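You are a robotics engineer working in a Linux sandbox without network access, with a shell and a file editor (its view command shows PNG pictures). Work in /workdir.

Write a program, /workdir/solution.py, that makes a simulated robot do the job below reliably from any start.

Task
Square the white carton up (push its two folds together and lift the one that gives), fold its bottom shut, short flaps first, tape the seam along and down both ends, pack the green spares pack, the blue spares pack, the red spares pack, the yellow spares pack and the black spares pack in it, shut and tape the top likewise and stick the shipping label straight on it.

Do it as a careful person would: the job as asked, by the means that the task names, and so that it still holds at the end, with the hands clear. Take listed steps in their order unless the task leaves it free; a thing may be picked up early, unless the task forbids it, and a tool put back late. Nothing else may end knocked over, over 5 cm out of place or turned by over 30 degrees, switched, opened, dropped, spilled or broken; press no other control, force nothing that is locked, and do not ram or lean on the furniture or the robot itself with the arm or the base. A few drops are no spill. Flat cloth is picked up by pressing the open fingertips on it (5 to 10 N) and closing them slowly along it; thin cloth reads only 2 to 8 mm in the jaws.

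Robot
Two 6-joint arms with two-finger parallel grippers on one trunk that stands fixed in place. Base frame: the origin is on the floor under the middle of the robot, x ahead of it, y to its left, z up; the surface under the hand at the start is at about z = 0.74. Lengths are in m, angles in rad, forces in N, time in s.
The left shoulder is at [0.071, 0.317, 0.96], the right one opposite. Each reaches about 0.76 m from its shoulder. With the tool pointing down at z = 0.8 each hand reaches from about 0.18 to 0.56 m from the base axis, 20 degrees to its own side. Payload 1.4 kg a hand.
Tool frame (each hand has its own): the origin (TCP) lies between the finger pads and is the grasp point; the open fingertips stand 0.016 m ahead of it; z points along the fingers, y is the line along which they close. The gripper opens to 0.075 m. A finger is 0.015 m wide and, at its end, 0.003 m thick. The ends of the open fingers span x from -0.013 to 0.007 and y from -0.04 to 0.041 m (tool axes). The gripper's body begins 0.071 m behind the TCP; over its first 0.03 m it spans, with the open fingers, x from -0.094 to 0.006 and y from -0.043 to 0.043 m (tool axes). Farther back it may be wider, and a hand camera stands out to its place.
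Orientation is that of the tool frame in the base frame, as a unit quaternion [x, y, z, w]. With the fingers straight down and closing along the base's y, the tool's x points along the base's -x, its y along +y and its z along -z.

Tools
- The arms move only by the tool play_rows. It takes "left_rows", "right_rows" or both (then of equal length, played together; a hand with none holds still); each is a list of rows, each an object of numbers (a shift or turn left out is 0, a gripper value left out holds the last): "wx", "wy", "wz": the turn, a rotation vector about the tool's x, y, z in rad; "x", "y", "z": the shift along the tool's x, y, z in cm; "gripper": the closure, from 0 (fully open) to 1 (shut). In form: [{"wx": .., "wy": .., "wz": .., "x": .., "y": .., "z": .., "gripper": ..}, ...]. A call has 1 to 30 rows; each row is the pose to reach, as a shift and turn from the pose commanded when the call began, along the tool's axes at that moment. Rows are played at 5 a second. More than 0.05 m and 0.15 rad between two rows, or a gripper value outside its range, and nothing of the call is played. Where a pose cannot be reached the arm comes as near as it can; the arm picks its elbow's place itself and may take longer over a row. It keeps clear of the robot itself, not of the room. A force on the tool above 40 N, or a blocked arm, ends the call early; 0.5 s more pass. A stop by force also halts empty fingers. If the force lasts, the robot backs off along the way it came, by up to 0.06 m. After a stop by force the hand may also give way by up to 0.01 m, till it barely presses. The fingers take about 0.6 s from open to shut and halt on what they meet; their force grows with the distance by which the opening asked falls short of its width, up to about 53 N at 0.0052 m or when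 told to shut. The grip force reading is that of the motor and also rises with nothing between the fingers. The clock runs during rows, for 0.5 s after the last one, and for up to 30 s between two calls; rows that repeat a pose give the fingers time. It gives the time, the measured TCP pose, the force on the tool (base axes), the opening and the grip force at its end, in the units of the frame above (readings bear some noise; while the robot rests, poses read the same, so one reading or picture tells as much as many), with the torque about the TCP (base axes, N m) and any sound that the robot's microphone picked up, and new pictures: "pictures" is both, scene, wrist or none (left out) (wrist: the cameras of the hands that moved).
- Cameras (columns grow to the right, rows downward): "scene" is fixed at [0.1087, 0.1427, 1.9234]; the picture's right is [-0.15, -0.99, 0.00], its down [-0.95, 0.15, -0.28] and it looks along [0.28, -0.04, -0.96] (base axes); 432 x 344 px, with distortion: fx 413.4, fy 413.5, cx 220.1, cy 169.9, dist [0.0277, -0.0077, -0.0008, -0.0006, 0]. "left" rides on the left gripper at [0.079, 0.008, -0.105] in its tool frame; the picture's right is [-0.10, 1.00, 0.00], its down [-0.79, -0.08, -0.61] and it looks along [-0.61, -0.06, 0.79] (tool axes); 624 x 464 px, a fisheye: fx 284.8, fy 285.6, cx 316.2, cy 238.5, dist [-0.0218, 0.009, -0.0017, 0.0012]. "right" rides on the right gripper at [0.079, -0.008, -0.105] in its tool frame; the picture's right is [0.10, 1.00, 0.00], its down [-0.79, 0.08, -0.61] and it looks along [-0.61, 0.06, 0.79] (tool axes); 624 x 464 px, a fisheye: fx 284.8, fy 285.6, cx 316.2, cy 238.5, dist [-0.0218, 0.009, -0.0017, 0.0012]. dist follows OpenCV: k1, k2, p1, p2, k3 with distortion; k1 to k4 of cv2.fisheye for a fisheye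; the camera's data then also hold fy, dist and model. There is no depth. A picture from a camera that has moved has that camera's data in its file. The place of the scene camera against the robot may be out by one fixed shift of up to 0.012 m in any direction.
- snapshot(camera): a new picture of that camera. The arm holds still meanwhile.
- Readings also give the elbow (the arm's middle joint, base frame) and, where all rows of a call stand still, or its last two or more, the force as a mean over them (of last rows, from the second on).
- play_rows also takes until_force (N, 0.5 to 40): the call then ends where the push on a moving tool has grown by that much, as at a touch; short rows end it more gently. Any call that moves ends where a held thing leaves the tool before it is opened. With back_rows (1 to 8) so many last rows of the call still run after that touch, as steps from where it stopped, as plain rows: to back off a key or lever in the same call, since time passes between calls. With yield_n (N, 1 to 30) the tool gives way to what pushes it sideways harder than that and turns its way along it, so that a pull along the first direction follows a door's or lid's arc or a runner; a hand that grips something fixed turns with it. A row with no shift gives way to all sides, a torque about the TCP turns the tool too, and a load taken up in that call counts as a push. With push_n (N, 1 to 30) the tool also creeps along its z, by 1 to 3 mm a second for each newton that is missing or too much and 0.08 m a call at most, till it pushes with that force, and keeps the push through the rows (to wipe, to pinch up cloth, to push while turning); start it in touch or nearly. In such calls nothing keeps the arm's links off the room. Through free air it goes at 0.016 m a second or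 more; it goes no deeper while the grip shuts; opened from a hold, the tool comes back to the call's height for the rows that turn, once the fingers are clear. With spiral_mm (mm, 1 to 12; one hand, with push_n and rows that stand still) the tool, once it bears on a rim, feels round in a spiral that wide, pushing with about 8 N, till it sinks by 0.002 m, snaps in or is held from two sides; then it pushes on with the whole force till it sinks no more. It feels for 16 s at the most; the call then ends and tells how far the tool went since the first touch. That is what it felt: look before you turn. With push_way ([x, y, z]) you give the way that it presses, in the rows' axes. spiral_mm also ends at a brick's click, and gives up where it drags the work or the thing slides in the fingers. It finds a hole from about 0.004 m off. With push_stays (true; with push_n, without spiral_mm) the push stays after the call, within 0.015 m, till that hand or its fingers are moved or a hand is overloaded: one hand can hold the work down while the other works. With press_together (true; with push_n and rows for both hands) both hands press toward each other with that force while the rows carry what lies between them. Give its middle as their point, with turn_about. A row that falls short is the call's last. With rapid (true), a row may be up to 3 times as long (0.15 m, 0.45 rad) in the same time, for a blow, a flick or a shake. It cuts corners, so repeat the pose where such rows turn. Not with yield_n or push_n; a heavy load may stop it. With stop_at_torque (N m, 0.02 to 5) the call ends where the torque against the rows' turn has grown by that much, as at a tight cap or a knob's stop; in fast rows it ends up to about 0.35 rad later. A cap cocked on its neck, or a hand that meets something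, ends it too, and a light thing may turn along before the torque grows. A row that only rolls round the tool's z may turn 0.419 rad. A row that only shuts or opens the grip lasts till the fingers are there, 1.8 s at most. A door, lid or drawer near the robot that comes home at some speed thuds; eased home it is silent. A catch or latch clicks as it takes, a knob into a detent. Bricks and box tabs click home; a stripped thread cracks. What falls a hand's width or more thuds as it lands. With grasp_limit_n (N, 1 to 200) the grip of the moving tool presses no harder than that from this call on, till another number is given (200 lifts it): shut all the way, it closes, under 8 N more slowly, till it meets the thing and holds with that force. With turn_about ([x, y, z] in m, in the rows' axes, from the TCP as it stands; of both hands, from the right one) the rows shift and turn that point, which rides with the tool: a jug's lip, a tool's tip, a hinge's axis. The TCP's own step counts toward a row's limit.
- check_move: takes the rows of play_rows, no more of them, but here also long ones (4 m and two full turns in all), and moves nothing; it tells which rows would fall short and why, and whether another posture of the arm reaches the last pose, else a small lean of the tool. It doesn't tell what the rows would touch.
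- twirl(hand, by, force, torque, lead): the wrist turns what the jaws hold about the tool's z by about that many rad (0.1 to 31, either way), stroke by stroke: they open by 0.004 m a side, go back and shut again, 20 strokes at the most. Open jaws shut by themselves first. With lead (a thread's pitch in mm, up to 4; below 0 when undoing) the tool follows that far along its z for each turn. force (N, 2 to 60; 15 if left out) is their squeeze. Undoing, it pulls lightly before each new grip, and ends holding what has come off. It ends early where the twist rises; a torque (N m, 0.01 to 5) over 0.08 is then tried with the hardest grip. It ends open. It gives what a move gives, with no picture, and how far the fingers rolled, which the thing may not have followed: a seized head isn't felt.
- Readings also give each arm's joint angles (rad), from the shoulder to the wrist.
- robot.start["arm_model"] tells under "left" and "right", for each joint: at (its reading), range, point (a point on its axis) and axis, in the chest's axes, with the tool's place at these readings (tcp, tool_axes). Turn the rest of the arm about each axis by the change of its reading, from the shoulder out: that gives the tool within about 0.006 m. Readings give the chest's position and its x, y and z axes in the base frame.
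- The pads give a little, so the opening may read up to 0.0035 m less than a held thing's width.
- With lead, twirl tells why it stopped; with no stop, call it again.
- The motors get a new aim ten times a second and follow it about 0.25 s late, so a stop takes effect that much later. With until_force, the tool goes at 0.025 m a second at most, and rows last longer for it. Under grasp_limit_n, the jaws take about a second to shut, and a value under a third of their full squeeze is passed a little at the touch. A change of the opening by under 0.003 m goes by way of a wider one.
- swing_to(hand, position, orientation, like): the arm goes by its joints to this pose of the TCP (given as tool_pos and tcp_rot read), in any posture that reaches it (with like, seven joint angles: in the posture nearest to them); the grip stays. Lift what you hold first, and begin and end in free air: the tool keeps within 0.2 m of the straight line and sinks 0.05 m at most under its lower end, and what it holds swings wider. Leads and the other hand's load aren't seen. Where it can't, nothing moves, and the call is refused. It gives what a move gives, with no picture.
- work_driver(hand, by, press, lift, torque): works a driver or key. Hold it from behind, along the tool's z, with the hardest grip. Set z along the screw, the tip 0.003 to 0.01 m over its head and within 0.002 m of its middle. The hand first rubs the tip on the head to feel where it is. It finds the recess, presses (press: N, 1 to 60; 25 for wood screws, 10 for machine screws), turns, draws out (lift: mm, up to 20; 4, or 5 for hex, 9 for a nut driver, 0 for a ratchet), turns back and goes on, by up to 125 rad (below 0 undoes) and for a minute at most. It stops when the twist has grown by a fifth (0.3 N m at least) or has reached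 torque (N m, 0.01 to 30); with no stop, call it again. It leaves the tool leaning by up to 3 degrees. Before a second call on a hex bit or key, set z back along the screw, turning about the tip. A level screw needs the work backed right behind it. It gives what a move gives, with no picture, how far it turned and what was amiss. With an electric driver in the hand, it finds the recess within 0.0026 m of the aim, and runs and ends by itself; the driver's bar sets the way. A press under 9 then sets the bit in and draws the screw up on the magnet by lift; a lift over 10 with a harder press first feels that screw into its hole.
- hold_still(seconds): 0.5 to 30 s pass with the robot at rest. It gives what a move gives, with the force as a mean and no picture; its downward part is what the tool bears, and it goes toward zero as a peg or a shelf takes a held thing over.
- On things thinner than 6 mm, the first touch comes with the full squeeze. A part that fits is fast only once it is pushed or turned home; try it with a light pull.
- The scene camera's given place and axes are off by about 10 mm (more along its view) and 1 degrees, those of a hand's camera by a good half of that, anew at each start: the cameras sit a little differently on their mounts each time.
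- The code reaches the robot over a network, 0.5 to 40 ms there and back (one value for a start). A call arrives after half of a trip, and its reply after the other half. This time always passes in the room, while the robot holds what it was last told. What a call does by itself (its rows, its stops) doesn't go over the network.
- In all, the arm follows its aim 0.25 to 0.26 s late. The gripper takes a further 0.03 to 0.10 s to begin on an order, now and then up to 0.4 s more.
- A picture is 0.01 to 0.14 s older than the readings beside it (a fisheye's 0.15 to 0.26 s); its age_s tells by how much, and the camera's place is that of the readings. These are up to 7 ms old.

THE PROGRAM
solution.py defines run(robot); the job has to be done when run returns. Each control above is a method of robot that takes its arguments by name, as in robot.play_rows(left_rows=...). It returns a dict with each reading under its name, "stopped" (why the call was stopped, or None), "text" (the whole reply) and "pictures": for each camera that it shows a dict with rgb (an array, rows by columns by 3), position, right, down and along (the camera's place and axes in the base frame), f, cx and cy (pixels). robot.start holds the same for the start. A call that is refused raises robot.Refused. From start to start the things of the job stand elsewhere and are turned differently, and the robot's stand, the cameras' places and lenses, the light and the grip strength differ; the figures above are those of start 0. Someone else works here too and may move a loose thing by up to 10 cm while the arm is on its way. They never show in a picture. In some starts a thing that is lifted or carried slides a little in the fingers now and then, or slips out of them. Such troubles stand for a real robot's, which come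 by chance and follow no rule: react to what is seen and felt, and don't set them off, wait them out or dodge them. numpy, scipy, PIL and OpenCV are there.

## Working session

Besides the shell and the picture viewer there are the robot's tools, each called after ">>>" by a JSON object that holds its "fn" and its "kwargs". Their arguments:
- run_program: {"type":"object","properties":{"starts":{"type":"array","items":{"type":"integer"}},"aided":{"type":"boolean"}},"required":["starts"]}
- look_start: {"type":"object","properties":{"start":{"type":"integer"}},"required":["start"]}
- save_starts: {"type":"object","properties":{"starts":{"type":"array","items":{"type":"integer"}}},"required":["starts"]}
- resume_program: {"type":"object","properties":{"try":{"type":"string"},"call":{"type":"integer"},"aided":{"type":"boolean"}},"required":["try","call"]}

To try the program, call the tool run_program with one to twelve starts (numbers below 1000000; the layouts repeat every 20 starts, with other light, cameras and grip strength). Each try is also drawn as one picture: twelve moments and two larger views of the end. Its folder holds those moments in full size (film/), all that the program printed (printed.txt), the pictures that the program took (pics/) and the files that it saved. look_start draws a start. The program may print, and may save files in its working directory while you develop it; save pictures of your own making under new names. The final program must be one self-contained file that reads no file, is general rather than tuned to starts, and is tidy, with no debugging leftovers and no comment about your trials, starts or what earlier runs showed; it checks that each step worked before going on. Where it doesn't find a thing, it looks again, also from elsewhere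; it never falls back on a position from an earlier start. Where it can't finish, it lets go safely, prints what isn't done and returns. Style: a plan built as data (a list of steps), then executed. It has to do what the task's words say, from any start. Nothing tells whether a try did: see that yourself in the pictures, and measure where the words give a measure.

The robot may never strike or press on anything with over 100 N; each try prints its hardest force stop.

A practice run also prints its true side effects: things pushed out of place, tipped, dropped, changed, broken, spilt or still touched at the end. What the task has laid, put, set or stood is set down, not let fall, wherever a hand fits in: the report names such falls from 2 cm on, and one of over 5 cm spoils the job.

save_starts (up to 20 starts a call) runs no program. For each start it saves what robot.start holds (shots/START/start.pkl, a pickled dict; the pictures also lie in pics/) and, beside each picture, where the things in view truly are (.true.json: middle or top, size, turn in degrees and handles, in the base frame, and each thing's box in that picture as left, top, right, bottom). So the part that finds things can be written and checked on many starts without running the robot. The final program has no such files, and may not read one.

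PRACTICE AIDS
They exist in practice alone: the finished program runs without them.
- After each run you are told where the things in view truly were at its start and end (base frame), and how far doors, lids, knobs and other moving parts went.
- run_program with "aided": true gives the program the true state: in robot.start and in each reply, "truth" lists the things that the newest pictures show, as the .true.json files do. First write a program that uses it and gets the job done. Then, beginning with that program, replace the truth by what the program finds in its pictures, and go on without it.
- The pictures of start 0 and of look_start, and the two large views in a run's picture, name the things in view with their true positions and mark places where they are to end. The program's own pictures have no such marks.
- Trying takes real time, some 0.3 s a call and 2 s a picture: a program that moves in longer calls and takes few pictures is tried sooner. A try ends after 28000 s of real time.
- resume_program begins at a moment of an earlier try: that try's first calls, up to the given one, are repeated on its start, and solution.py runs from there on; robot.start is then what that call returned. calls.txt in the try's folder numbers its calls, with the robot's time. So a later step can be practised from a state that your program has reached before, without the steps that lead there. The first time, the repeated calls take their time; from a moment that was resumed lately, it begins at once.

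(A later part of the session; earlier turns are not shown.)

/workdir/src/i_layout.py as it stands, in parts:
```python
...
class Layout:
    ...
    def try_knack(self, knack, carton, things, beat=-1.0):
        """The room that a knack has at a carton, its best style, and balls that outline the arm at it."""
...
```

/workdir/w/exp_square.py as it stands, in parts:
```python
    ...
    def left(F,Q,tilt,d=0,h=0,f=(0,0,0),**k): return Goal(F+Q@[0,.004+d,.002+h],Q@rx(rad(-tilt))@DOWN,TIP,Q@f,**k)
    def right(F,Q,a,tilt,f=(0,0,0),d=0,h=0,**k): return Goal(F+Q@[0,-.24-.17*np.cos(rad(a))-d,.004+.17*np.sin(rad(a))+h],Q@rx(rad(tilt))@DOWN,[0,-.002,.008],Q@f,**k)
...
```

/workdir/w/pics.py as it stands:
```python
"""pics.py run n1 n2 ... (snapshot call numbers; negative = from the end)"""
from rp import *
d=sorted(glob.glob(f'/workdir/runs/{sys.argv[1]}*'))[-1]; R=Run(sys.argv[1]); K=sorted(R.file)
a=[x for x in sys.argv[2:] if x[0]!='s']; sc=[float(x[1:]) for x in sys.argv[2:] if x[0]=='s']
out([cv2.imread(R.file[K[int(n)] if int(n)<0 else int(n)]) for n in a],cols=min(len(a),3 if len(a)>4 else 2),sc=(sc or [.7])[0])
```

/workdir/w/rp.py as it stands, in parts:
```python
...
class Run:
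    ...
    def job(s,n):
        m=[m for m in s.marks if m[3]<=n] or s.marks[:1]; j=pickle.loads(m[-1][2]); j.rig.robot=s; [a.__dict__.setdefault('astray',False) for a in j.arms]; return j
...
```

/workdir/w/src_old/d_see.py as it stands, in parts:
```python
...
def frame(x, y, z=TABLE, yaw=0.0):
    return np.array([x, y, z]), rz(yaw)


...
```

```bash
cd /workdir; cat src/l_carton.py src/j_job.py
```

```text
from k_table import *

CLAMP, SPRUNG, TAPED = 8, SPRING * 90, 0.85


def find_tube(job):
    """Find the carton at whatever slant its end walls have; gives that slant."""
    frame = job.carton.frame
    job.eyes.find_carton(others=[Carton(frame)] + [Carton(frame, "tube", slant) for slant in range(10, 106, 5)])
    return job.carton.slant


def back_up(job, style, right_goal):
    """Set the left fingertips beside their fold, just over the table as they feel it; gives that height."""
    left, frame, slant = job.left, job.carton.frame, job.carton.slant
    job.eyes.confirm_carton(*job.arms)
    job.move({left: [backing(frame, slant, 0.008, 0, style, push=-UP * force) for force in (0, 6)], job.right: right_goal}, speed=0.05, rest=1)
    level = left.where(left.goal.point)[2] - TABLE + 0.0025
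    if level > 0.009:
        raise Trouble("the left fingertips have not got down beside the fold")
    job.move({left: backing(frame, slant, 0.008, level, style)})
    return level


def squeeze(job, pose, frame, level, styles, way):
    """Push the two folds toward each other, through a list of slants and forces."""
    pushes = [(slant, unit([0, 0.12, 0.004] - lifted_fold(slant)) * force) for slant, force in way]
    job.move({job.left: [backing(frame, slant, 0, level + 0.007 * ramp(slant, 40, 65), styles[0], push=-Y * push[1]) for slant, push in pushes],
              job.right: [pose(frame, slant, 0, 0, styles[1], push=push) for slant, push in pushes]}, speed=0.04)


def pry_open(job):
    """Push the folds of the flat carton together till the right one gives, and lift it."""
    left, right = job.arms
    first = find_tube(job)
    if first >= 15:
        return
    frame = job.carton.frame
    styles = [job.layout.style(knack, Carton(frame)) for knack in (BACK, PRY)]
    job.go({left: backing(frame, first, 0.008, 0.05, styles[0], grip=1), right: prying(frame, 2, 0.015, 0.05, styles[1], grip=1)})
    level, peak = back_up(job, styles[0], prying(frame, 2, 0.015, 0, styles[1])), 30 if job.retrying else 27
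    for way in ([(2, 2), (2, 6)], [(5, 14), (5, peak)], [(8, peak), (15, 18), (25, 12), (40, 8), (60, 6)]):
        squeeze(job, prying, frame, level, styles, way)
    gave = job.reached(0.022, right)
    if gave:
        squeeze(job, prying, frame, level, styles, [(75, 5)])
        job.rig.wait(CREASE_TIME / 2)
    squeeze(job, prying, frame, level, styles, [(55, 4), (40, 4), (25, 2), (10, 0)])
    job.move({left: backing(frame, 10, 0.015, 0.03, styles[0]), right: prying(frame, 10, 0.025, 0.01, styles[1])}, speed=0.05)
    if not gave:
        raise Trouble("the fold does not give")
    job.things["carton"] = Carton(frame, "tube", 25)


def square_up(job):
    """Open the carton and bend it past square, so that it springs back to square."""
    left, right = job.arms
    pry_open(job)
    first = find_tube(job) - 3
    if first < 10:
        raise Trouble("the carton has fallen flat again")
    frame = job.carton.frame
    styles = [job.layout.style(knack, Carton(frame)) for knack in (BACK, LIFT_FOLD)]
    job.go({left: backing(frame, first, 0.008, 0.05, styles[0], grip=1), right: bending(frame, first, 0.03, 0.03, styles[1], grip=0.4)})
    level = back_up(job, styles[0], bending(frame, first, 0, 0, styles[1]))
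    job.rig.grip(0.72, right)
    squeeze(job, bending, frame, level, styles, [(slant, 5) for slant in np.linspace(first, max(first, 65), 4)])
    frame = job.layout.stations["square"].frame
    job.things["carton"] = Carton(frame, "tube", 100)
    squeeze(job, bending, frame, level, [(0, 0)] * 2, [(80, 4), (95, 4)])
    job.move({right: bending(frame, 100, push=[0, 2, -8])}, speed=0.04)
    job.check_reached("the lifted fold is not between the right fingers", 0.009, right)
    job.move({left: backing(frame, 95, 0.04, 0.04)})
    job.rest(left)
    job.move({right: [bending(frame, slant, push=[0, 2, -8]) for slant in (115, job.overbend)]}, speed=0.06)
    job.rig.wait(CREASE_TIME + 1)
    way = [bending(frame, slant, 0.015, 0.02) for slant in np.linspace(job.overbend + 5, 65, 7)]
    job.move({right: way + [bending(frame, 65, 0.06, 0.04)]}, speed=0.04)
    lack = 90 - find_tube(job)
    job.overbend = min(job.overbend + lack, 142)
    if not -12 < lack < 7:
        raise Trouble("the carton does not stay square")


def clamp(job, slope):
    middle = job.carton.middle
    job.go({arm: clamping(arm, middle, slope, 0.03, grip=0.2) for arm in job.arms})
    job.eyes.confirm_carton(*job.arms)
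    job.move({arm: [clamping(arm, middle, slope, 0, force) for force in (0, CLAMP)] for arm in job.arms}, speed=0.04)


def unclamp(job, carton, slope):
    job.things["carton"] = carton
    job.move({arm: [clamping(arm, carton.middle, slope, 0, CLAMP), clamping(arm, carton.middle, slope, 0.03)] for arm in job.arms}, speed=0.04)


def locate(job, *others):
    """Find the carton as it should be or as one of the others; till its bottom is taped it may be out of square."""
    carton = job.carton
    if carton.stance == "on flaps" and len(carton.raised()) == 4:
        others += tuple(carton.but(slant=90 + skew, frame=carton.frame.then(R=rz(-rad(skew)))) for skew in (5, -5, 10, -10, 16, -16))
    return job.eyes.find_carton(others=others)


def tip_over(job, stance, station):
    """Lift the carton between both hands and give it a quarter turn forward."""
    start, end = job.carton, Carton(job.layout.stations[station].frame, stance)
    if job.retrying:
        locate(job, end)
        start = job.carton
    if start.stance == stance:
        return
    corners = start.middle.local(start.frame(start.solids[0]))
    clamp(job, TURN_FROM)
    way = []
    for share in np.linspace(0, 1, 7):
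        height = 0.012 - (corners @ ry(share * np.pi / 2)[2]).min()
        way.append((start.frame.toward(end.frame, share).then(UP * height), TURN_FROM + share * (TURN_TO - TURN_FROM)))
    job.move({arm: [clamping(arm, middle, slope, 0, CLAMP) for middle, slope in way] for arm in job.arms}, speed=0.1, spin=0.45)
    unclamp(job, end, TURN_TO)
    locate(job, start.but(frame=end.frame))
    if job.carton.stance != stance:
        raise Trouble("the carton has not turned over")


def stands_at(job, station, within):
    ends = [Y * HALF_LENGTH, -Y * HALF_LENGTH]
    return np.linalg.norm(job.carton.frame(ends) - job.layout.stations[station].frame(ends), axis=1).max() < within


def slide(job, station):
    """Slide the carton to another place between both hands."""
    if job.retrying:
        locate(job)
    clamp(job, SLIDING)
    start, end = job.carton, job.carton.but(frame=job.layout.stations[station].frame)
    drag = 1.5 * unit(end.frame.p - start.frame.p)
    job.move({arm: [clamping(arm, carton.middle, SLIDING).but(push=drag - carton.frame.R[:, 1] * arm.side * 2 * CLAMP) for carton in (start, end)]
              for arm in job.arms}, speed=0.05, rest=2)
    unclamp(job, end, SLIDING)
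    locate(job)
    if not stands_at(job, station, 0.025):
        raise Trouble("the carton has not got to its place")


def shift(job, station):
    """Carry the open carton by its short flaps to another place, which also sets it square."""
    if job.retrying:
        locate(job)
    start = job.carton
    end = start.but(frame=job.layout.stations[station].frame, slant=90)
    job.go({arm: hoisting(arm, start, 0.055, grip=0.35) for arm in job.arms})
    job.eyes.confirm_carton(*job.arms)
    job.move({arm: hoisting(arm, start) for arm in job.arms}, speed=0.08)
    job.rig.grip(1, *job.arms)
    if min(arm.width for arm in job.arms) < 0.001:
        raise Trouble("a short flap is not between the fingers")
    job.things["carton"] = end
    job.move({arm: [hoisting(arm, carton, 0.01, push=UP) for carton in (start, end)] + [hoisting(arm, end)] for arm in job.arms}, speed=0.06)
    job.rig.grip(0.6, *job.arms)
    job.move({arm: hoisting(arm, end, 0.055) for arm in job.arms}, speed=0.1)
    locate(job)
    if abs(job.carton.slant - 90) > 6 or not stands_at(job, station, 0.02):
        raise Trouble("the carton does not stand square at its place")


def fetch_back(job, station):
    """On a second try, look for the carton anew and bring it back if it has strayed."""
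    if job.retrying:
        locate(job)
        if not stands_at(job, station, 0.02):
            (shift if len(job.carton.raised()) == 4 else slide)(job, station)


def fold_short_flaps(job, station, bend):
    """Bend both short flaps in past level, so that they spring back to about level."""
    fetch_back(job, station)
    top = job.carton.top
    job.go({arm: folding(arm, top, 0, 0.035, grip=1) for arm in job.arms})
    job.eyes.confirm_carton(*job.arms)
    job.move({arm: [folding(arm, top, 0, 0.015)] + [folding(arm, top, angle, 0, 2) for angle in (*range(15, 121, 15), bend)] for arm in job.arms}, speed=0.04)
    job.carton.flaps.update(left=SPRING * bend, right=SPRING * bend)
    gave = job.reached(0.015, *job.arms)
    job.rig.wait(CREASE_TIME if gave else 0.5)
    job.move({arm: [folding(arm, top, angle) for angle in range(115, 39, -15)] + [folding(arm, top, 35, 0.035)] for arm in job.arms}, speed=0.04)
    if not gave:
        raise Trouble("the short flaps do not give")
    locate(job)


def fold_long_flap(job, flap):
    """Bend a long flap in with the left hand and crease it with the right, which first holds the short flaps down."""
    left, right = job.arms
    carton, top = job.carton, job.carton.top
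    style, rests_at = job.layout.style(PINCH[flap]), carton.flaps[flap]
    pinch = lambda *where, **more: pinching(left, top, flap, style, *where, **more)
    if flap == "far":
        job.go({right: sinking(right, top, 0.11, -0.01, grip=0.67), left: pinch(rests_at, 0.07, grip=0.3)})
        job.eyes.confirm_carton(*job.arms)
        job.move({right: [sinking(right, top, 0.05, -0.01), sinking(right, top, 0.04), sinking(right, top, force=2)]}, speed=0.06)
    else:
        job.go({left: pinch(rests_at, 0.07, grip=0.3)})
    job.move({left: pinch(rests_at)}, speed=0.08)
    job.rig.grip(1, left)
    if left.width < 0.001:
        carton.flaps[flap] = 25 - min(rests_at, 25)
        raise Trouble(f"the {flap} flap is not in the left hand")
    job.move({left: [pinch(angle) for angle in np.linspace(rests_at, 52, 4)[1:]]}, speed=0.05)
    carton.flaps[flap] = 25
    if flap == "far":
        job.move({right: sinking(right, top, 0.085)}, speed=0.08)
        job.move({right: creasing(right, top, flap, 80, 0.05, grip=1), left: pinch(58, push=-2 * UP)}, by_joints=True, speed=0.1)
    elif right.goal.push.any():
        job.move({right: creasing(right, top, "far", 90, 0.065)}, speed=0.08)
    else:
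        job.go({right: creasing(right, top, "far", 90, 0.065, grip=1)})
    job.move({right: creasing(right, top, flap, 80, 0.045), left: pinch(81, push=-2 * UP)}, speed=0.08)
    job.move({right: [creasing(right, top, flap, 80, 0.005), creasing(right, top, flap, 80, 0, 6)]}, speed=0.06)
    job.move({left: pinch(80, 0, 0.003, grip=0.85)}, rest=2)
    job.move({left: pinch(80, 0.05, 0.003)}, speed=0.08)
    job.move({right: creasing(right, top, flap, 90, 0, 12)}, speed=0.05)
    job.check_down(f"the {flap} flap does not lie flat", 0.01, right)
    carton.flaps[flap] = SPRUNG


def hold_seam(job):
    """Press both creased long flaps shut with the left hand."""
    left, right = job.arms
    top = job.carton.top
    job.go({left: straddling(left, top, 0.065, grip=0)})
    job.move({left: [straddling(left, top, up, force) for up, force in ((0.035, 0), (0.02, 7), (0, 12))]}, speed=0.04)
    job.move({left: straddling(left, top, 0, 22), right: right.goal.but(UP * 0.04, push=np.zeros(3))}, speed=0.05)
    job.check_down("the long flaps do not stay shut", 0.005, left)
    job.carton.flaps = dict.fromkeys(FLAP_WAYS, 90)


def fold_long_flaps(job, station):
    """Fold and crease the long flaps, and leave the left hand holding them shut."""
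    fetch_back(job, station)
    for flap in PINCH:
        if job.carton.flaps[flap] < SPRUNG:
            fold_long_flap(job, flap)
    hold_seam(job)


def stand_by(job, style, gun_goals):
    """Take the left hand out of the tape gun's way."""
    swept = np.vstack([job.planner.posed(job.right, goal) for goal in gun_goals])
    waiting = lambda *spot: [dabbing(job.left, np.array(spot), style, grip=1)]
    spot = job.planner.choose(job.left, "wait", product((0.4, 0.33, 0.26), (0.35, 0.45, 0.55), (1.0, 0.94)), waiting, partner=swept)
    job.go({job.left: waiting(*spot)[0]})


def roll(job, way, **pace):
    """Run the gun along a way, while the left hand bears against its push."""
    goals, brace = taping(job.carton, way), job.left.goal
    job.move({job.right: goals, job.left: [brace.but(push=brace.push * UP - 0.6 * goal.push * [1, 1, 0]) for goal in goals]}, **pace)


def tape_seam(job, station):
    """Run the tape gun up the right end, along the seam and down the left end, while the left hand holds the carton."""
    left, right = job.arms
    if job.retrying:
        job.carton.flaps.update(far=SPRUNG, near=SPRUNG)
        if job.eyes.taped(locate(job)) > TAPED:
            job.carton.flaps.update(far=90, near=90)
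            return
        fetch_back(job, station)
        ready_gun(job)
        hold_seam(job)
    job.eyes.find_carton([right])
    carton, top = job.carton, job.carton.top
    if min(map(right.margin, taping(carton, TAPE_START + TAPE_UP + TAPE_DOWN + TAPE_CUT))) < -0.04:
        raise Trouble("the carton has crept out of the tape gun's reach")
    spot, style = job.layout.style(ANCHOR)
    job.take(right, "gun", TAPING_GRASPS[carton.stance])
    job.go({right: taping(carton, TAPE_START)[0]}, speed=0.16, rest=2)
    roll(job, TAPE_STICK, speed=0.04, rest=3)
    roll(job, TAPE_UP, speed=0.03)
    job.move({left: [straddling(left, top, 0.03), straddling(left, top, 0.04, out=0.14)]}, speed=0.08)
    stand_by(job, style, taping(carton, [(0.08, 0.014, lean, 0, 0) for lean in range(30, -61, -15)]))
    job.move({right: taping(carton, TAPE_ON)}, speed=0.05)
    job.go({left: dabbing(left, top(spot), style, 0.03)})
    job.move({left: [dabbing(left, top(spot), style), dabbing(left, top(spot), style, 0, 12)]}, speed=0.04)
    roll(job, TAPE_DOWN + TAPE_EASE, speed=0.02)
    job.move({left: dabbing(left, top(spot), style, 0.03)}, speed=0.04)
    stand_by(job, style, taping(carton, TAPE_EASE + TAPE_CUT))
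    job.move({right: taping(carton, TAPE_CUT)}, speed=0.05)
    job.put(right)
    if job.eyes.taped(locate(job)) <= TAPED:
        raise Trouble("the tape does not cover the seam and both ends")
from g_eyes import *
from i_layout import *

HOVER, LIFT = 0.075, 0.035


class Job:
    """What the steps work with: the arms, the eyes, what is known of the table, and picking and placing."""

    def __init__(self, robot):
        self.rig, self.things = Rig(robot), {}
        self.left, self.right = self.arms = self.rig.arms
        self.planner = Planner(self.rig, self.things)
        self.eyes, self.layout = Eyes(self.planner), Layout(self.planner)
        self.held, self.fallen, self.stowed = {}, {}, []
        self.first_views, self.gun_home = [], None
        self.retrying, self.overbend = False, 129

    @property
    def carton(self):
        return self.things["carton"]

    def move(self, goals, **pace):
        self.rig.move(goals, **pace)

    def go(self, goals, **scene):
        self.planner.go(goals, **scene)

    def rest(self, *arms):
        goals = {arm: at_rest(arm) for arm in arms if not np.allclose(arm.goal.p, at_rest(arm).p)}
        if goals:
            self.go(goals)

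    def reached(self, within, *arms):
        return all(np.linalg.norm(arm.where(arm.goal.point) - arm.goal.spot) < within for arm in arms)

    def check_reached(self, what, within, *arms):
        if not self.reached(within, *arms):
            raise Trouble(what)

    def check_down(self, what, within, arm):
        if (arm.where(arm.goal.point) - arm.goal.spot)[2] > within:
            raise Trouble(what)

    def check_grip(self, arm, name, width):
        if abs(arm.width + 0.001 - width) > 0.005:
            raise Trouble(f"the {name} is not in the {arm.hand} hand")

    def usable(self, arm, name, frame, grasps, room=0.008, **more):
        """The grasps in which the hand can take or leave a thing at a place, with any more things about."""
        thing = self.things[name]
        others = {other: self.things[other] for other in self.things if other != name}
        gap = self.planner.gauge(arm, [name], {**others, **more}, (), width=min(thing.width + 0.024, JAWS))
        return (grasp for grasp in grasps if self.planner.rate(arm, [holding(frame, grasp, up) for up in np.linspace(0, HOVER, 4)], gap, room) > room)

    def take(self, arm, name, grasp):
        thing = self.things[name]
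        self.go({arm: holding(thing.frame, grasp, HOVER, closure_for(thing.width + 0.024))})
        self.eyes.confirm(arm, name)
        self.move({arm: [holding(thing.frame, grasp, up) for up in (LIFT, 0)]}, speed=0.08)
        self.rig.grip(1, arm)
        self.check_grip(arm, name, thing.width)
        self.held[arm] = name, self.things.pop(name), grasp
        arm.load, arm.burden = (thing.weight, grasp.local(thing.centre)), grasp.inverse().balls(thing.balls())
        self.move({arm: holding(thing.frame, grasp, LIFT)}, speed=0.08)
        self.check_grip(arm, name, thing.width)

    def part_with(self, arm, frame):
        name, thing, _ = self.held.pop(arm)
        self.things[name], thing.frame = thing, frame
        arm.load, arm.burden = None, NOTHING

    def put(self, arm, frame=None):
        """Set down what the hand holds, at a place or where it was taken."""
        _, thing, grasp = self.held[arm]
        frame = frame or thing.frame
        self.go({arm: holding(frame, grasp, LIFT)}, speed=0.16)
        self.move({arm: holding(frame, grasp)}, speed=0.05)
        self.part_with(arm, frame)
        self.rig.grip(closure_for(thing.width + 0.024), arm)
        self.move({arm: holding(frame, grasp, HOVER)}, speed=0.1)

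    def carry(self, arm, name, places, grasps):
        """Carry a thing to the first of these places that can be reached with it; tells whether there is one."""
        grasps = list(self.usable(arm, name, self.things[name].frame, grasps))
        for frame in places if grasps else ():
            for grasp in self.usable(arm, name, frame, grasps):
                self.rest(self.rig.other(arm))
                self.take(arm, name, grasp)
                self.put(arm, frame)
                return True
        return False

    def way_out(self, arm):
        ways = [UP * 0.04 * up - arm.goal.R[:, 2] * 0.04 * back + Y * 0.04 * arm.side * out for up, back, out in product((1, 0), repeat=3)]
        return arm.goal.but(*self.planner.best(arm, zip(ways), lambda way: [arm.goal.but(way)])[1])

    def let_go(self):
        """Back off whatever the hands touch, set down what they hold and go to rest."""
        for arm in self.arms:
            if arm in self.held and abs(arm.width - self.held[arm][1].width) > 0.006:
                (name, _, grasp), (p, R) = self.held[arm], arm.pose()
                fallen = Frame(p, R @ grasp.R.T).then(-grasp.p)
                self.part_with(arm, standing(*fallen.p[:2], fallen.yaw))
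                self.fallen[name] = arm
            if arm not in self.held:
                arm.burden = NOTHING
        touching = [arm for arm in self.arms if arm not in self.held and self.planner.gauge(arm)(arm.q) < 0.01]
        if touching:
            self.move({arm: Goal(*arm.pose(), grip=closure_for(arm.width + 0.008)) for arm in touching}, rest=2)
            self.move({arm: self.way_out(arm) for arm in touching}, speed=0.05)
        for arm in list(self.held):
            self.rest(self.rig.other(arm))
            self.put(arm)
        self.rest(*self.arms)
```

```bash
cd /workdir; cat src/b_body.py src/n_run.py src/dev2.py
```

```text
from a_base import *

FINGER = np.array([[0.002, 0.0015, 0.013, 0.003], [-0.005, 0.0015, 0.013, 0.003], [-0.018, 0.002, -0.003, 0.003],
                   [0.003, 0.004, -0.02, 0.004], [-0.033, 0.003, -0.02, 0.004], [0, 0.01, -0.04, 0.006],
                   [-0.055, 0.006, -0.042, 0.006], [0, 0.018, -0.062, 0.008], [-0.045, 0.018, -0.062, 0.008],
                   [-0.089, 0.012, -0.058, 0.008]])
PALM = np.array([[x, y, -0.082, 0.011] for x in (-0.084, -0.004) for y in (-0.033, 0, 0.033)]
                + [[-CRANK, 0, -0.095, 0.03], [-CRANK, 0, -0.125, 0.03], [-CRANK, 0, -HAND, 0.035],
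                   [0.01, 0, -0.128, 0.007], [0.045, 0, -0.128, 0.007], [0.087, 0, -0.12, 0.018]])


class Frame:
    """A place and axes in the base frame."""

    def __init__(self, p, R=np.eye(3)):
        self.p, self.R = np.array(p, float), R
        self.yaw = np.arctan2(R[1, 0], R[0, 0])

    def __call__(self, points):
        return np.asarray(points, float) @ self.R.T + self.p

    def local(self, points):
        return (np.asarray(points, float) - self.p) @ self.R

    def then(self, p=(0, 0, 0), R=np.eye(3)):
        return Frame(self(p), self.R @ R)

    def toward(self, other, share):
        return Frame(self.p + share * (other.p - self.p), self.R @ turned(share * rotvec(self.R.T @ other.R)))

    def box(self, size, middle=(0, 0, 0), R=np.eye(3)):
        return np.c_[self.R @ R, self(middle), np.asarray(size) / 2]

    def balls(self, balls):
        return np.c_[self(balls[:, :3]), balls[:, 3]]

    def inverse(self):
        return Frame(-self.p @ self.R, self.R.T)


def standing(x, y, yaw, z=TABLE):
    return Frame([x, y, z], rz(yaw))


def hand_balls(width):
    """Balls (middle and radius, tool axes) that outline a hand opened this wide."""
    finger = FINGER + [0, width / 2, 0, 0]
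    return np.r_[finger, finger * [1, -1, 1, 1], PALM]


def arm_balls(hand, q):
    """Balls that outline an arm up to its wrist."""
    (shoulder, elbow, wrist, knuckle, _), _ = arm_points(hand, q)
    swivel = rz(q[0])
    ridge = elbow - swivel @ ry(q[1] + q[2])[:, 0] * 0.06
    housing = Frame(knuckle, swivel @ ry(q[1] + q[2] + q[3]))([[-0.064, 0, -0.032], [-0.066, 0, -0.002]])
    middles = [shoulder + (elbow - shoulder) * k for k in (0, 0.25, 0.5, 0.75, 1)]
    middles += [ridge + (wrist - ridge) * k for k in (0.2, 0.4, 0.6, 0.8, 1)] + list(housing)
    return np.c_[middles, [0.055, 0.038, 0.038, 0.038, 0.06, 0.043, 0.041, 0.041, 0.041, 0.041, 0.033, 0.033]]


def box_gaps(balls, boxes):
    """The distance of each ball from the nearest box."""
    boxes = np.asarray(boxes)
    d = np.abs((balls[None, :, :3] - boxes[:, None, :, 3]) @ boxes[:, :, :3]) - boxes[:, None, :, 4]
    return (np.linalg.norm(np.maximum(d, 0), axis=2) + np.minimum(d.max(2), 0)).min(0) - balls[:, 3]


def ball_gaps(balls, others):
    """The distance of each ball from the nearest of the others."""
    return (np.linalg.norm(balls[:, None, :3] - others[:, :3], axis=2) - others[:, 3]).min(1) - balls[:, 3]


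BASE = Frame([0, 0, 0])
TRUNK = [BASE.box([0.325, 0.85, 0.06], [0, 0, 0.83]), BASE.box([0.09, 0.09, 1.5], [-0.05, 0, 0.75]), BASE.box([0.2, 0.28, 0.16], [-0.04, 0, 1.45]),
         *(BASE.box([0.08, 0.08, 0.06], arm_base(hand) - UP * 0.07) for hand in SIDE)]
from m_label import *

PLAN = [
    ("find the carton", calibrate),
    ("find the other things", survey),
    ("lay the tape gun ready", ready_gun),
    ("move the packs out of the way", make_room),
    ("square the carton up", square_up),
    ("turn the carton bottom up", tip_over, "on flaps", "turn"),
    ("move the carton to where its bottom is shut", shift, "bottom"),
    ("fold the short bottom flaps", fold_short_flaps, "bottom", 132),
    ("fold the long bottom flaps", fold_long_flaps, "bottom"),
    ("tape the bottom", tape_seam, "bottom"),
    ("lay the carton on its side", tip_over, "on side", "pack"),
    ("stand the carton on its bottom", tip_over, "upright", "pack"),
    *[(f"pack the {colour} spares pack", stow, colour) for colour in PACKS],
    ("move the carton to where its top is shut", shift, "top"),
    ("fold the short top flaps", fold_short_flaps, "top", 124),
    ("fold the long top flaps", fold_long_flaps, "top"),
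    ("tape the top", tape_seam, "top"),
    ("move the carton to where it is labelled", slide, "label"),
    ("lay the shipping label on the carton", lay_label),
    ("press the shipping label down", press_label),
    ("put the tape gun back", return_gun),
    ("take the hands clear", Job.let_go),
]
ATTEMPTS = 6


def attempt(job, action, *arguments):
    """Tells whether an action went through."""
    try:
        action(job, *arguments)
    except (Trouble, job.rig.robot.Refused) as trouble:
        print(f"Trouble: {trouble}.")
        return False
    return True


def run(robot):
    job = Job(robot)
    for number, (what, *step) in enumerate(PLAN):
        for tries in range(ATTEMPTS):
            job.retrying = tries > 0
            if attempt(job, *step):
                break
            attempt(job, recover)
        else:
            print("Not done: " + "; ".join(what for what, *_ in PLAN[number:]) + ".")
            return
    print("The carton is packed, taped and labelled.")
"""development runner: runs steps of PLAN with logging, checkpoints for resume"""
from n_run import *
from dev import Spy,sys,time,pickle,glob,os,traceback
import copy as cp, g_eyes, b_rig, io
def key(r): return np.r_[r['clock']*.0002,r['left_tool_pos'],r['right_tool_pos'],r['left_gripper_width'],r['right_gripper_width']]
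def freeze(job):
    r,l,v=job.rig.robot,job.rig.last,job.__dict__.pop('first_views',None); job.rig.robot=job.rig.last=None
    b=pickle.dumps(job); job.rig.robot,job.rig.last,job.first_views=r,l,v; return b
def diff(f,p,yaw,per=360): return '(%+.0f %+.0f %+.1f)'%(*(1000*(f.p[:2]-np.array(p)[:2])),wrap(np.degrees(f.yaw)-yaw,per))
LOG=io.StringIO()
def log(*a): print(*a,file=LOG)
def where(): return next((f'{f.name}:{f.lineno}' for f in traceback.extract_stack()[::-1] if os.path.basename(f.filename)[:2] in('k_','l_','m_','j_') and f.name not in('move','go')),'')
def instrument(S):
    if hasattr(Rig,'_play'): return
    Rig._play,Eyes._misfit,search0,fit0=Rig.play,Eyes.misfit,g_eyes.search,g_eyes.fit
    def play(g,paths,**k):
        try: g._play(paths,**k)
        finally:
            r=g.last; log(f'#{g.robot.n} t={r["clock"]:.0f} {where()}',*[f'{a.hand[0].upper()} e{((a.where(a.goal.point)-a.goal.spot)*1000).round().astype(int)} F{np.round(r[a.hand+"_contact_force"]).astype(int)} w{a.width*1000:.1f} m{a.margin(a.goal):.2f}' for a in paths],r.get('heard',''),r['stopped'] or '')
    def misfit(e,v,c,*a): m=e._misfit(v,c,*a); log(f'   #{e.rig.robot.n} misfit {m:.3f}',c.stance,c.slant,c.frame.p[:2],'%.1f'%np.degrees(c.frame.yaw)); return m
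    def search(*a): r=search0(*a); log('   search %.2f'%r[0],a[1][0][0]); return r
    def fit(v,t,re,*a): r=fit0(v,t,re,*a); LOG.write(f'   fit {r} {len(v)}'+'\n'*(re is CLOSE or len(v)>5)); return r
    taped0=Eyes.taped
    def taped(*a): r=taped0(*a); log('   taped %.2f'%r); return r
    Eyes.taped=taped
    Rig.play,Eyes.misfit,g_eyes.search,g_eyes.fit=play,misfit,search,fit
def state(S,job):
    T=S.T; o=''
    for n,t in job.things.items():
        if n in PACKS and n in T: o+=n[:3]+diff(t.frame,T[n]['centre'],T[n]['yaw'],180)
        if n=='gun' and 'handles' in T.get('red tape gun',{}): o+=' gun'+diff(t.frame,T['red tape gun']['handles'][0],T['red tape gun']['yaw'])
        if n=='feeder' and 'shipping label' in T: o+=' lab'+diff(t.frame,T['shipping label']['centre'],T['shipping label']['yaw']+90)
        if n=='carton' and t.stance in('on flaps','upright') and 'inside' in T: o+=' box'+diff(t.frame,T['inside']['top'],T['inside']['yaw']+90,180)
    return o+' '+' '.join(''.join(w[0] for w in n.split())+f"={t['now']:.0f}" for n,t in sorted(T.items()) if 'now' in t and t['n']>=S.n-3)
def runner(until=99,extra=None,attempts=1,skip=(),before=None):
    def run(robot):
        S=Spy(robot); S.say=log; instrument(S); marks=[]; first=0
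        if robot.start.get('clock',0)>0:
            best=(9,None)
            for f in sorted(glob.glob('/workdir/runs/*/job.pkl'))[-40:]:
                for k,*a in pickle.load(open(f,'rb')):
                    d=np.abs(k-key(robot.start)).max()
                    if d<=best[0]: best=(d,a)
            if best[0]>.003: print('NO MATCH',best[0])
            first,b,S.n,T=best[1]; job=pickle.loads(b); S.T={**T,**S.T}; job.rig.robot=S; [a.__dict__.setdefault('astray',False) for a in job.arms]; job.rig.note(robot.start)
            if 'carton' in job.things and job.carton.stance=='flat': job.carton.slant=2
            job.__dict__.setdefault('fallen',{}); job.__dict__.setdefault('stowed',[])
            first=[s[0] for s in PLAN].index(first)+1
        else: job=Job(S); job.rig.last=robot.start
        try:
            if before: before(S,job)
            for i,(what,action,*args) in list(enumerate(PLAN))[first:until]:
                if i in skip: continue
                for k in range(attempts):
                    job.retrying=k>0
                    try: action(job,*args); break
                    except Trouble as e:
                        if k==attempts-1: raise
                        print('TROUBLE',S.n,i,e); log('TROUBLE',e); attempt(job,recover)
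                marks.append((key(job.rig.last),what,freeze(job),S.n,dict(S.T)))
                log(f'== {i} {what}',state(S,job)); print(S.n,end=' ')
            if extra: extra(S,job)
        except Exception: print('\n',[f'{f.name}:{f.lineno}' for f in traceback.extract_tb(sys.exc_info()[2])][1:],repr(sys.exc_info()[1])[:200])
        finally:
            pickle.dump(marks,open('job.pkl','wb')); pickle.dump(S.log,open('log.pkl','wb')); open('trace.txt','w').write(LOG.getvalue()); print('t',job.rig.last['clock'],'real',round(time.time()-S.t0))
    return run
```

```bash
cd /workdir; cat src/a_base.py; cat w/rp.py; cat w/dry2.py; cat w/ed.py
```

```text
import re
from contextlib import suppress
from copy import deepcopy
from itertools import chain, product

import numpy as np
import cv2
from scipy.spatial.transform import Rotation as Rot

X, Y, UP = np.eye(3)
TABLE = 0.74
SIDE = {"left": 1.0, "right": -1.0}
UPPER, FORE, FORE_BEND, WRIST, HAND, CRANK = 0.264, 0.2522, 0.2401, 0.074, 0.1663, 0.044
Q_LOW = np.array([-2.5, -1.53, 0.27, -1.53, -1.53, -2.05])
Q_HIGH = np.array([2.5, 2.05, 3.05, 1.53, 1.53, 2.05])
rad = np.radians


def unit(v):
    v = np.asarray(v, float)
    return v / np.linalg.norm(v)


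def rx(a):
    c, s = np.cos(a), np.sin(a)
    return np.array([[1, 0, 0], [0, c, -s], [0, s, c]])


def ry(a):
    c, s = np.cos(a), np.sin(a)
    return np.array([[c, 0, s], [0, 1, 0], [-s, 0, c]])


def rz(a):
    c, s = np.cos(a), np.sin(a)
    return np.array([[c, -s, 0], [s, c, 0], [0, 0, 1]])


def turned(v):
    return cv2.Rodrigues(np.asarray(v, float))[0]


def rotvec(R):
    return Rot.from_matrix(R).as_rotvec()


def wrap(a, period=2 * np.pi):
    return (a + period / 2) % period - period / 2


def axes(z, x=None, y=None):
    """Tool axes from the way the fingers point and a rough x or y."""
    z = unit(z)
    if x is None:
        x = np.cross(y, z)
    x = unit(np.asarray(x, float) - z * np.dot(x, z))
    return np.c_[x, np.cross(z, x), z]


def arm_base(hand):
    return np.array([0.06, 0.3 * SIDE[hand], 0.96])


def arm_points(hand, q):
    """Shoulder, elbow, two wrist points and TCP, and the tool's axes."""
    turn = rz(q[0])
    shoulder = arm_base(hand) + turn[:, 0] * 0.02
    elbow = shoulder + turn @ ry(q[1])[:, 2] * UPPER
    wrist = elbow + turn @ ry(q[1] + q[2] - FORE_BEND)[:, 2] * FORE
    R = turn @ ry(q[1] + q[2] + q[3])
    knuckle = wrist + R[:, 2] * WRIST
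    R = R @ rx(q[4]) @ rz(q[5])
    return np.array([shoulder, elbow, wrist, knuckle, knuckle + R @ [CRANK, 0, HAND]]), R


def joints_for(hand, p, R):
    """Joint angles for a tool pose, and a measure of the reach to spare (below 0: too far)."""
    w = p - R @ [CRANK, 0, HAND] - arm_base(hand)
    yaw = np.arctan2(w[1], w[0])
    M = rz(-yaw) @ R
    pitch = np.arctan2(M[0, 2], M[2, 2]) % (2 * np.pi)
    if pitch > 1.75 * np.pi:
        pitch -= 2 * np.pi
    lean = -np.arcsin(np.clip(M[1, 2], -1, 1))
    roll = np.arctan2(M[1, 0], M[1, 1])
    r = np.hypot(w[0], w[1]) - 0.02 - WRIST * np.sin(pitch)
    h = w[2] - WRIST * np.cos(pitch)
    c = (r * r + h * h - UPPER ** 2 - FORE ** 2) / (2 * UPPER * FORE)
    bend = np.arccos(np.clip(c, -1, 1))
    lift = np.arctan2(r, h) - np.arctan2(FORE * np.sin(bend), UPPER + FORE * np.cos(bend))
    q = np.array([yaw, lift, bend + FORE_BEND, pitch - lift - bend - FORE_BEND, lean, roll])
    return q, 1.5 * (1 - c)


def joint_torques(hand, q, point, force):
    """What a force at a point of the tool (tool axes) amounts to at the joints."""
    P, R = arm_points(hand, q)
    across = rz(q[0])[:, 1]
    lines = [UP, across, across, across, R @ rz(-q[5])[:, 0], R[:, 2]]
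    moments = np.cross(P[4] + R @ point - [arm_base(hand), P[0], P[1], P[2], P[3], P[3]], force)
    return np.einsum("ij,ij->i", lines, moments)


DOWN = axes(-UP, [-1, 0, 0])
TIP = np.array([0.0, 0.0, 0.016])
"""offline replay of a run's views"""
import sys; sys.path[:0]=['/workdir/src','/workdir/w']
from dev2 import *
import json
class Run:
    def __init__(s,name):
        s.d=d=sorted(glob.glob(f'/workdir/runs/{name}*'))[-1]; s.log=pickle.load(open(d+'/log.pkl','rb')); s.marks=pickle.load(open(d+'/job.pkl','rb'))
        snaps=[e for e in s.log if e[1]=='snapshot']; fs=sorted(glob.glob(d+'/pics/*.png'),key=lambda f:int(os.path.basename(f).split('_')[0]))[-len(snaps):]
        s.file={e[0]:f for e,f in zip(snaps,fs)}; s.hand={e[0]:e[2]['camera'] for e in snaps}
    def job(s,n):
        m=[m for m in s.marks if m[3]<=n] or s.marks[:1]; j=pickle.loads(m[-1][2]); j.rig.robot=s; [a.__dict__.setdefault('astray',False) for a in j.arms]; return j
    def truth(s,n):
        class R: start={'truth':[t for e in s.log if e[0]<=n for t in e[3].get('truth',[])]}; Refused=None
        return {**s.marks[0][4],**Spy(R).T}
    def snapshot(s,camera): return {'pictures':{camera:s.pic}}
    def view(s,j,n):
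        j.rig.note(dict([e[3] for e in s.log if e[0]<=n and 'clock' in e[3] and 'left_tool_pos' in e[3]][-1],stopped=None,text='')); f=s.file[n]
        s.pic=json.load(open(f[:-4]+'.json')); s.pic['rgb']=cv2.imread(f)[...,::-1]; s.pic.setdefault('f',s.pic.get('fx')); s.n=n; j.rig.settled=True
        return j.eyes.view(getattr(j,s.hand[n]))
def wire(im,v,corners,col):
    for a,b in corners[v.silhouette(corners)]: cv2.polylines(im,[np.int32(v.pixels(np.linspace(a,b,12))*8)],0,col,1,cv2.LINE_AA,3)
def bgr(v): return np.ascontiguousarray(v.rgb[...,::-1])
def out(ims,cols=2,sc=.8):
    ims=[cv2.resize(i if i.ndim==3 else cv2.cvtColor(i,8),None,fx=sc,fy=sc,interpolation=cv2.INTER_AREA) for i in ims]
    while len(ims)%cols: ims.append(ims[0]*0)
    cv2.imwrite('/workdir/w/a.png',np.vstack([np.hstack(ims[i:i+cols]) for i in range(0,len(ims),cols)]))
def true_pack(T,c): p=make_pack(c); p.frame=standing(*T[c]['centre'][:2],rad(T[c]['yaw'])); return p
def showfit(j,V):
    ims=[]; C=j.carton
    filled=[corners_of(box,0.012) for name,thing in j.things.items() if name!='table' for box in thing.boxes()]
    tt=j.things["table"].frame(block([*(TABLE_SIZE - 0.08), 0], [*TABLE_SIZE / 2, 0]))
    for v in V:
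        im=bgr(v); o=C.outlines[0]
        ins=v.within(C.frame(C.solids[0]))&v.clear; tn=v.maps['table'].astype(int)-v.maps['wall']
        if C.raised(): ins&=~v.cover(np.vstack(C.raised()))
        bes=v.cover(tt)&v.cover(C.frame(resting((0.5,0.7,0.3))))&~v.cover(*filled)&v.clear
        im[(ins&(tn>100))>0]=(0,255,0); im[(bes&(tn<-150))>0]=(255,0,255)
        wire(im,v,C.frame(o[0]),(0,0,255)); e,r=v.edges(C.frame,o,6)
        for u in v.pixels(v.p+r@v.R.T): cv2.circle(im,np.int32(u+.5).tolist(),1,(255,255,0),-1)
        ims.append(im)
    return ims
"""dry run of the whole plan on surveyed layouts: dry2.py [-v] layouts..."""
import sys; sys.path[:0]=['/workdir/src','/workdir/w']
import os; os.environ['OMP_NUM_THREADS']=os.environ['OPENBLAS_NUM_THREADS']='1'
from dev2 import *
class Echo:
    class Refused(Exception): pass
    def __init__(s,start): s.start=start; s.r=dict(start); s.n=0
    def play_rows(s,**kw):
        for h in SIDE:
            for w in kw.get(h+'_rows',[]):
                rows=kw[h+'_rows']
                if 'gripper' in w:
                    t=[f.f_locals['thing'].width for f,_ in traceback.walk_stack(sys._getframe()) if f.f_code.co_name=='take']
                    s.r[h+'_gripper_width']=max(opening(w['gripper']),t[0] if t else .002)
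        s.r['clock']+=len(rows)/5+.5; s.n+=1; return dict(s.r,stopped=None,heard='rip, snap')
    def swing_to(s,**k): return dict(s.r,stopped=None)
    def hold_still(s,seconds): s.r["clock"]+=seconds; return dict(s.r,stopped=None)
def read(a,r):
    if not hasattr(a,'aim'): return read0(a,r)
    a.q=a.aim; a.width=r[a.hand+'_gripper_width']
read0=Arm.read; Arm.read=read
Eyes.view=lambda e,a:None; Eyes.spot=lambda *a,**k:20; g_eyes.overturned=lambda n:[]; Eyes.misfit=lambda *a:0; Eyes.match_carton=lambda e,v,c,s:(99+(c.slant=={2:2,25:25}.get(e.things['carton'].slant,90)),c)
for n,v in(('taped',1),('label_slant',0),('in_hand',None)): setattr(Eyes,n,lambda *a,v=v,**k:v)
play0=Rig.play
def play(g,paths,**k):
    P=J.planner
    for a,path in paths.items():
        hard=TRUNK+[b for n,t in J.things.items() if n!='carton' and not(where().split(':')[0] in('take','put','draw_near','lay_label','stow') and np.linalg.norm(t.frame.p[:2]-path[-1].p[:2])<.07+.1*('draw' in where() or 'label' in where())) for b in t.boxes()]
        for i,G in list(enumerate(path))[::-2]:
            o=g.other(a); B=P.posed(a,G); C=Carton(J.carton.frame,J.carton.stance,shut=90) if 'carton' in J.things else None
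            for kind,v,lim in(('m',a.margin(G),.04),('hit',box_gaps(B[2:],hard).min(),.008),('arms',ball_gaps(B,P.posed(o,paths[o][i] if o in paths else None)).min(),.006),('box',box_gaps(np.delete(B[:44],FINGERS,0)[2:],J.carton.boxes()).min() if where().split(':')[0] not in('tip_over','squeeze','stow','shift','unclamp','fold_short_flaps') else 1,.004),('table',(np.delete(B[:44],FINGERS,0)@[0,0,1,-1]).min()-TABLE,.008)):
                k_=(where(),a.hand[0]*(kind!='arms'),kind)
                if v<low.get(k_,lim): low[k_]=round(float(v),3)
    play0(g,paths,**k)
Rig.play=play
def setup(i):
    global J,low
    L=pickle.load(open('/workdir/w/layouts.pkl','rb'))[i]; E=Echo(pickle.load(open(f'/workdir/shots/{i}/start.pkl','rb'))); J=Job(E); low={}
    for n,p in L.items(): J.things[n]=t=Carton(None) if n=='carton' else make_pack(n) if n in PACKS else globals()['make_'+n](); t.frame=standing(*p)
    J.gun_home=J.things['gun'].frame
    return J,E
def draw(J):
    im=np.full((450,750,3),255,np.uint8); px=lambda p:np.int32(np.c_[(.8-p[:,1])*500,(.95-p[:,0])*500])
    for b,c in zip(J.layout.reserved,px(J.layout.reserved)): cv2.circle(im,c.tolist(),int(b[3]*500),(230,230,230),-1)
    cv2.polylines(im,[cv2.convexHull(px(J.things['table'].frame(block([*TABLE_SIZE,0],[*TABLE_SIZE/2,0]))))],1,(0,150,0))
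    col={'green':(0,160,0),'blue':(255,0,0),'red':(0,0,255),'yellow':(0,200,200),'gun':(0,100,255)}
    for n,t in J.things.items():
        for f,w in((t.frame,2),(J.first[n],1)):
            for s in (Carton(None) if n=='carton' and w==1 else t).solids: cv2.polylines(im,[cv2.convexHull(px(f(s)))],1,col.get(n,(0,0,0)),w)
    return im
def one(i):
    J,E=setup(i); o=f'{i}:'; t0=time.time(); J.first={n:t.frame for n,t in J.things.items()}; what='stations'; im=None
    try:
        J.rest(*J.arms); J.layout.choose_stations(); J.layout.choose_station('label',{'gun':J.things['gun']},[label_knack(J.things['feeder'])])
        for k,(what,action,*args) in list(enumerate(PLAN))[2:]:
            t=time.time(); c=E.r['clock']; action(J,*args)
            if '-v' in sys.argv or time.time()-t>15: o+=f' [{k} {time.time()-t:.0f}s sim {E.r["clock"]-c:.0f}]'
            if action is make_room: im=draw(J); G=J.things['gun']; o+=' '.join(f'{n[0]}({c.frame.p[0]*100:.0f},{c.frame.p[1]*100:.0f},{np.degrees(c.frame.yaw):.0f})' for n,c in [*J.layout.stations.items(),('G',G)])+' spare %.3f'%J.layout.spare(G)
        o+=' DONE'
    except Exception as e: o+=f'\n   FAIL {what}: {e!r} '+str([f'{f.name}:{f.lineno}' for f in traceback.extract_tb(sys.exc_info()[2])][1:5])
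    cv2.imwrite(f'/tmp/lay{i:02d}.png',draw(J) if im is None else im)
    return o+f' sim {E.r["clock"]:.0f} calls {E.n} cpu {time.time()-t0:.0f}\n   '+'; '.join(f'{" ".join(k)} {v}' for k,v in low.items())
if __name__=='__main__':
    from multiprocessing import Pool
    ids=[int(a) for a in sys.argv[1:] if a[0]!='-'] or sorted(pickle.load(open('/workdir/w/layouts.pkl','rb')))
    for r in Pool(2).imap(one,ids): print(r,flush=True)
def sub(p,*pairs):
    p='/workdir/src/'+p+'.py' if '/' not in p else p
    s=open(p).read()
    for a,b in zip(pairs[::2],pairs[1::2]):
        if '...' in a and a not in s:
            h,t=a.split('...'); assert s.count(h)==1,(p,h,s.count(h)); i=s.index(h); j=s.index(t,i+len(h))+len(t) if t else len(s); s=s[:i]+b+s[j:]
        else:
            assert s.count(a)==1,(p,a,s.count(a)); s=s.replace(a,b)
    open(p,'w').write(s)
```

```bash
cd /workdir; for r in 50 53 59; do echo == $r; grep -n -B4 -A6 "TROUBLE" runs/092_start$r/trace.txt | grep -v "search\|fit" | cut -c1-190 | tail -40 | head -24; done
```

```text
== 50
351-#316 t=631 stand_by:251 L e[-3 -2 -1] F[3 1 0] w0.0 m0.27  
352-#318 t=640 tape_seam:282 R e[ 6 13  4] F[-1 -5  4] w21.8 m0.55  
353-  #319 left hand out of reach, approached as far as the arm can row 24 (row 24: the arm would meet the other arm; short by 0.017 m and 0.035 rad)
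354-#319 t=645 tape_seam:283 L e[0 0 0] F[-2  3 -4] w0.0 m0.40  
355:TROUBLE the move was stopped: the arm would meet the other arm
356-  #321 left hand out of reach, approached as far as the arm can row 22 (row 22: the arm would meet the other arm; short by 0.005 m and 0.017 rad)
357-#321 t=651 rest:32 L e[0 0 0] F[1 0 1] w0.0 m0.40 rip stopped in row 22 (right hand): the arm was blocked (hand on the other arm); the commanded pose is now the measured one
358:TROUBLE the right hand finds no clear way to [ 0.394 -0.284  1.084]
359-#322 t=656 let_go:110 L e[-2  2 -1] F[0 0 0] w8.0 m0.40  
360-#323 t=657 let_go:111 L e[-2  2 -2] F[-3 -1 -2] w8.0 m0.22  
361-  #324 left hand out of reach, approached as far as the arm can row 3 (row 3: the arm would meet the other arm; short by 0.005 m and 0.017 rad)
362-#324 t=658 rest:32 L e[0 0 0] F[5 3 4] w8.0 m0.15  
== 53
54-#78 t=118 take:60 R e[-3  1  0] F[0 0 2] w47.0 m0.80  
55-#79 t=119 take:61 R e[-1  1  0] F[-1  1  3] w21.8 m0.80  
56-#80 t=120 take:65 R e[ 3  1 -1] F[ 0 -1 -6] w21.8 m0.84  
57-#81 t=122 put:77 R e[0 0 0] F[-2  1  0] w0.0 m0.67  stopped in row 9 (right hand): the held thing left the tool; the commanded pose is now the measured one
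58:TROUBLE the move was stopped: stopped in row 9 (right hand): the held thing left the tool; the commanded pose is now the measured one
59-#84 t=126 rest:32 L e[ 0 -1  0] F[-2  0 -1] w75.0 m0.16 R e[0 0 0] F[ 0  1 -1] w0.0 m0.18  
60-#85 t=129 recover:211 R e[-3 -1 -4] F[2 0 0] w0.0 m0.18  
63-#88 t=134 take:58 R e[ 1 -3  0] F[-2  2  0] w46.6 m0.77  
--
267-#252 t=465 tape_seam:283 L e[-5  6 -4] F[ 4 -4  1] w0.0 m0.72  
268-#253 t=466 tape_seam:284 L e[ 0  3 -2] F[-2  2 21] w0.0 m0.83  
269-  #255 right hand out of reach, approached as far as the arm can row 7 (row 7: the arm would meet the other arm; short by 0.005 m and 0.0 rad)
270-#255 t=475 roll:257 R e[0 0 0] F[-1  5 -1] w21.8 m0.44 L e[0 0 0] F[-1 -2 19] w0.0 m0.83 rip 
271:TROUBLE the move was stopped: the arm would meet the other arm
272-#257 t=477 let_go:110 L e[ 4 -5  6] F[ 0 -1  8] w7.8 m0.83  
273-#258 t=478 let_go:111 L e[ 1 -2  0] F[ 0  0 -1] w8.0 m0.68  
274-  #259 left hand out of reach, approached as far as the arm can row 16 (row 16: the arm would meet the other arm; short by 0.026 m and 0.07 rad)
275-#259 t=482 rest:32 L e[0 0 0] F[2 0 2] w8.0 m0.15  
276-  #260 right hand out of reach, approached as far as the arm can row 1 (row 1: the arm would meet the other arm; short by 0.047 m and 0.105 rad)
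277-#260 t=483 locate:102 R e[0 0 0] F[-1  0 -3] w21.8 m0.45  
278:TROUBLE the move was stopped: the arm would meet the other arm
279-#261 t=484 let_go:110 L e[0 0 0] F[0 0 0] w16.0 m0.15  
280-#262 t=486 let_go:111 L e[-1  1  0] F[-1 -1 -2] w16.0 m0.15  
281-  #263 left hand out of reach, approached as far as the arm can row 2 (row 2: the arm would meet the other arm; short by 0.01 m and 0.017 rad)
== 59
243-#224 t=425 stand_by:251 L e[-1 -1 -2] F[4 1 2] w0.0 m0.76  
244-#226 t=433 tape_seam:282 R e[ 5 14  3] F[-2 -5  4] w22.0 m0.60  
245-  #227 left hand out of reach, approached as far as the arm can row 20 (row 20: the arm would meet the other arm; short by 0.004 m and 0.0 rad)
246-#227 t=438 tape_seam:283 L e[0 0 0] F[ 3 -4  2] w0.0 m0.53  
247:TROUBLE the move was stopped: the arm would meet the other arm
248-#228 t=442 rest:32 L e[0 0 0] F[ 0  1 -2] w0.0 m0.26 rip stopped in row 15 (left hand): the force on the tool passed its limit at 40 N (the readings are from after the stop); the command
249:TROUBLE the right hand finds no clear way to [ 0.387 -0.294  1.084]
250-#229 t=444 let_go:110 L e[ 0 -1  1] F[2 1 1] w7.9 m0.26  
251-#230 t=446 let_go:111 L e[0 0 1] F[-1 -1 -3] w7.9 m0.10  
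252-#231 t=448 rest:32 L e[12 13  4] F[ 1 11 13] w6.8 m0.22  
253-#232 t=453 put:77 R e[0 0 0] F[-1 -4 -8] w22.0 m0.60 rip stopped in row 4 (right hand): the force on the tool passed its limit at 40 N (the readings are from after the stop) (hand on the
```

```bash
cd /workdir; cat > w/anc.py <<'E'
from rp import *
import f_plan
for r,n in (('092_start50',305),('092_start53',240),('092_start59',215),('092_start48',260)):
    R=Run(r); j=R.job(n); C=j.carton
    print(r,C.stance,C.frame.p.round(3),np.degrees(C.frame.yaw).round(1),'errL',np.degrees(j.left.errors[:6]).round(1),'errR',np.degrees(j.right.errors[:6]).round(1))
    room,st,_=j.layout.try_knack(ANCHOR,C,j.things); print('  ',room,st)
E
cd w; time python anc.py; python pics.py 092_start53 0 2>&1 | tail -1; ls ../runs/092_start53 ../runs/092_start53/film
```

```text
092_start50 on flaps [ 0.473 -0.018  0.74 ] 11.8 errL [-0.8  0.9  0.8 -2.3 -4.  -1.3] errR [0.6 0.2 1.4 0.4 1.8 1.4]
   0.014265635134184614 ((-0.06, 0.02, 0.002), (32, 20, -50))
092_start53 on flaps [ 0.454 -0.057  0.74 ] 4.7 errL [ 0.2  0.9  1.3 -2.1  2.2 -0.2] errR [0.4 0.  0.7 0.3 2.7 1.7]
   0.016078991048972462 ((-0.06, 0.02, 0.002), (32, 0, 0))
092_start59 on flaps [ 0.472 -0.018  0.74 ] 10.0 errL [ 0.1  0.8  1.1  3.  -1.7  0.8] errR [-0.1  0.6  1.   3.2 -0.1 -0.6]
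   0.01477421881549762 ((-0.06, 0.02, 0.002), (32, 10, 0))
092_start48 on flaps [ 0.475 -0.021  0.74 ] 10.2 errL [-0.2  0.5  0.4  2.7 -1.7  0.8] errR [-0.2  0.9  0.4  2.  -1.9  1.1]
   0.016513311658130803 ((-0.06, 0.05, 0.002), (32, 20, 0))
KeyError: 0
../runs/092_start53:
calls.txt
film
film.png
job.pkl
log.pkl
pics
printed.txt
solution.py
trace.txt

../runs/092_start53/film:
00_0s.png
01_27s.png
02_43s.png
03_69s.png
04_101s.png
05_134s.png
06_166s.png
07_213s.png
08_277s.png
09_353s.png
10_413s.png
11_489s.png
real	0m1.528s
user	0m1.701s
sys	0m0.028s
```

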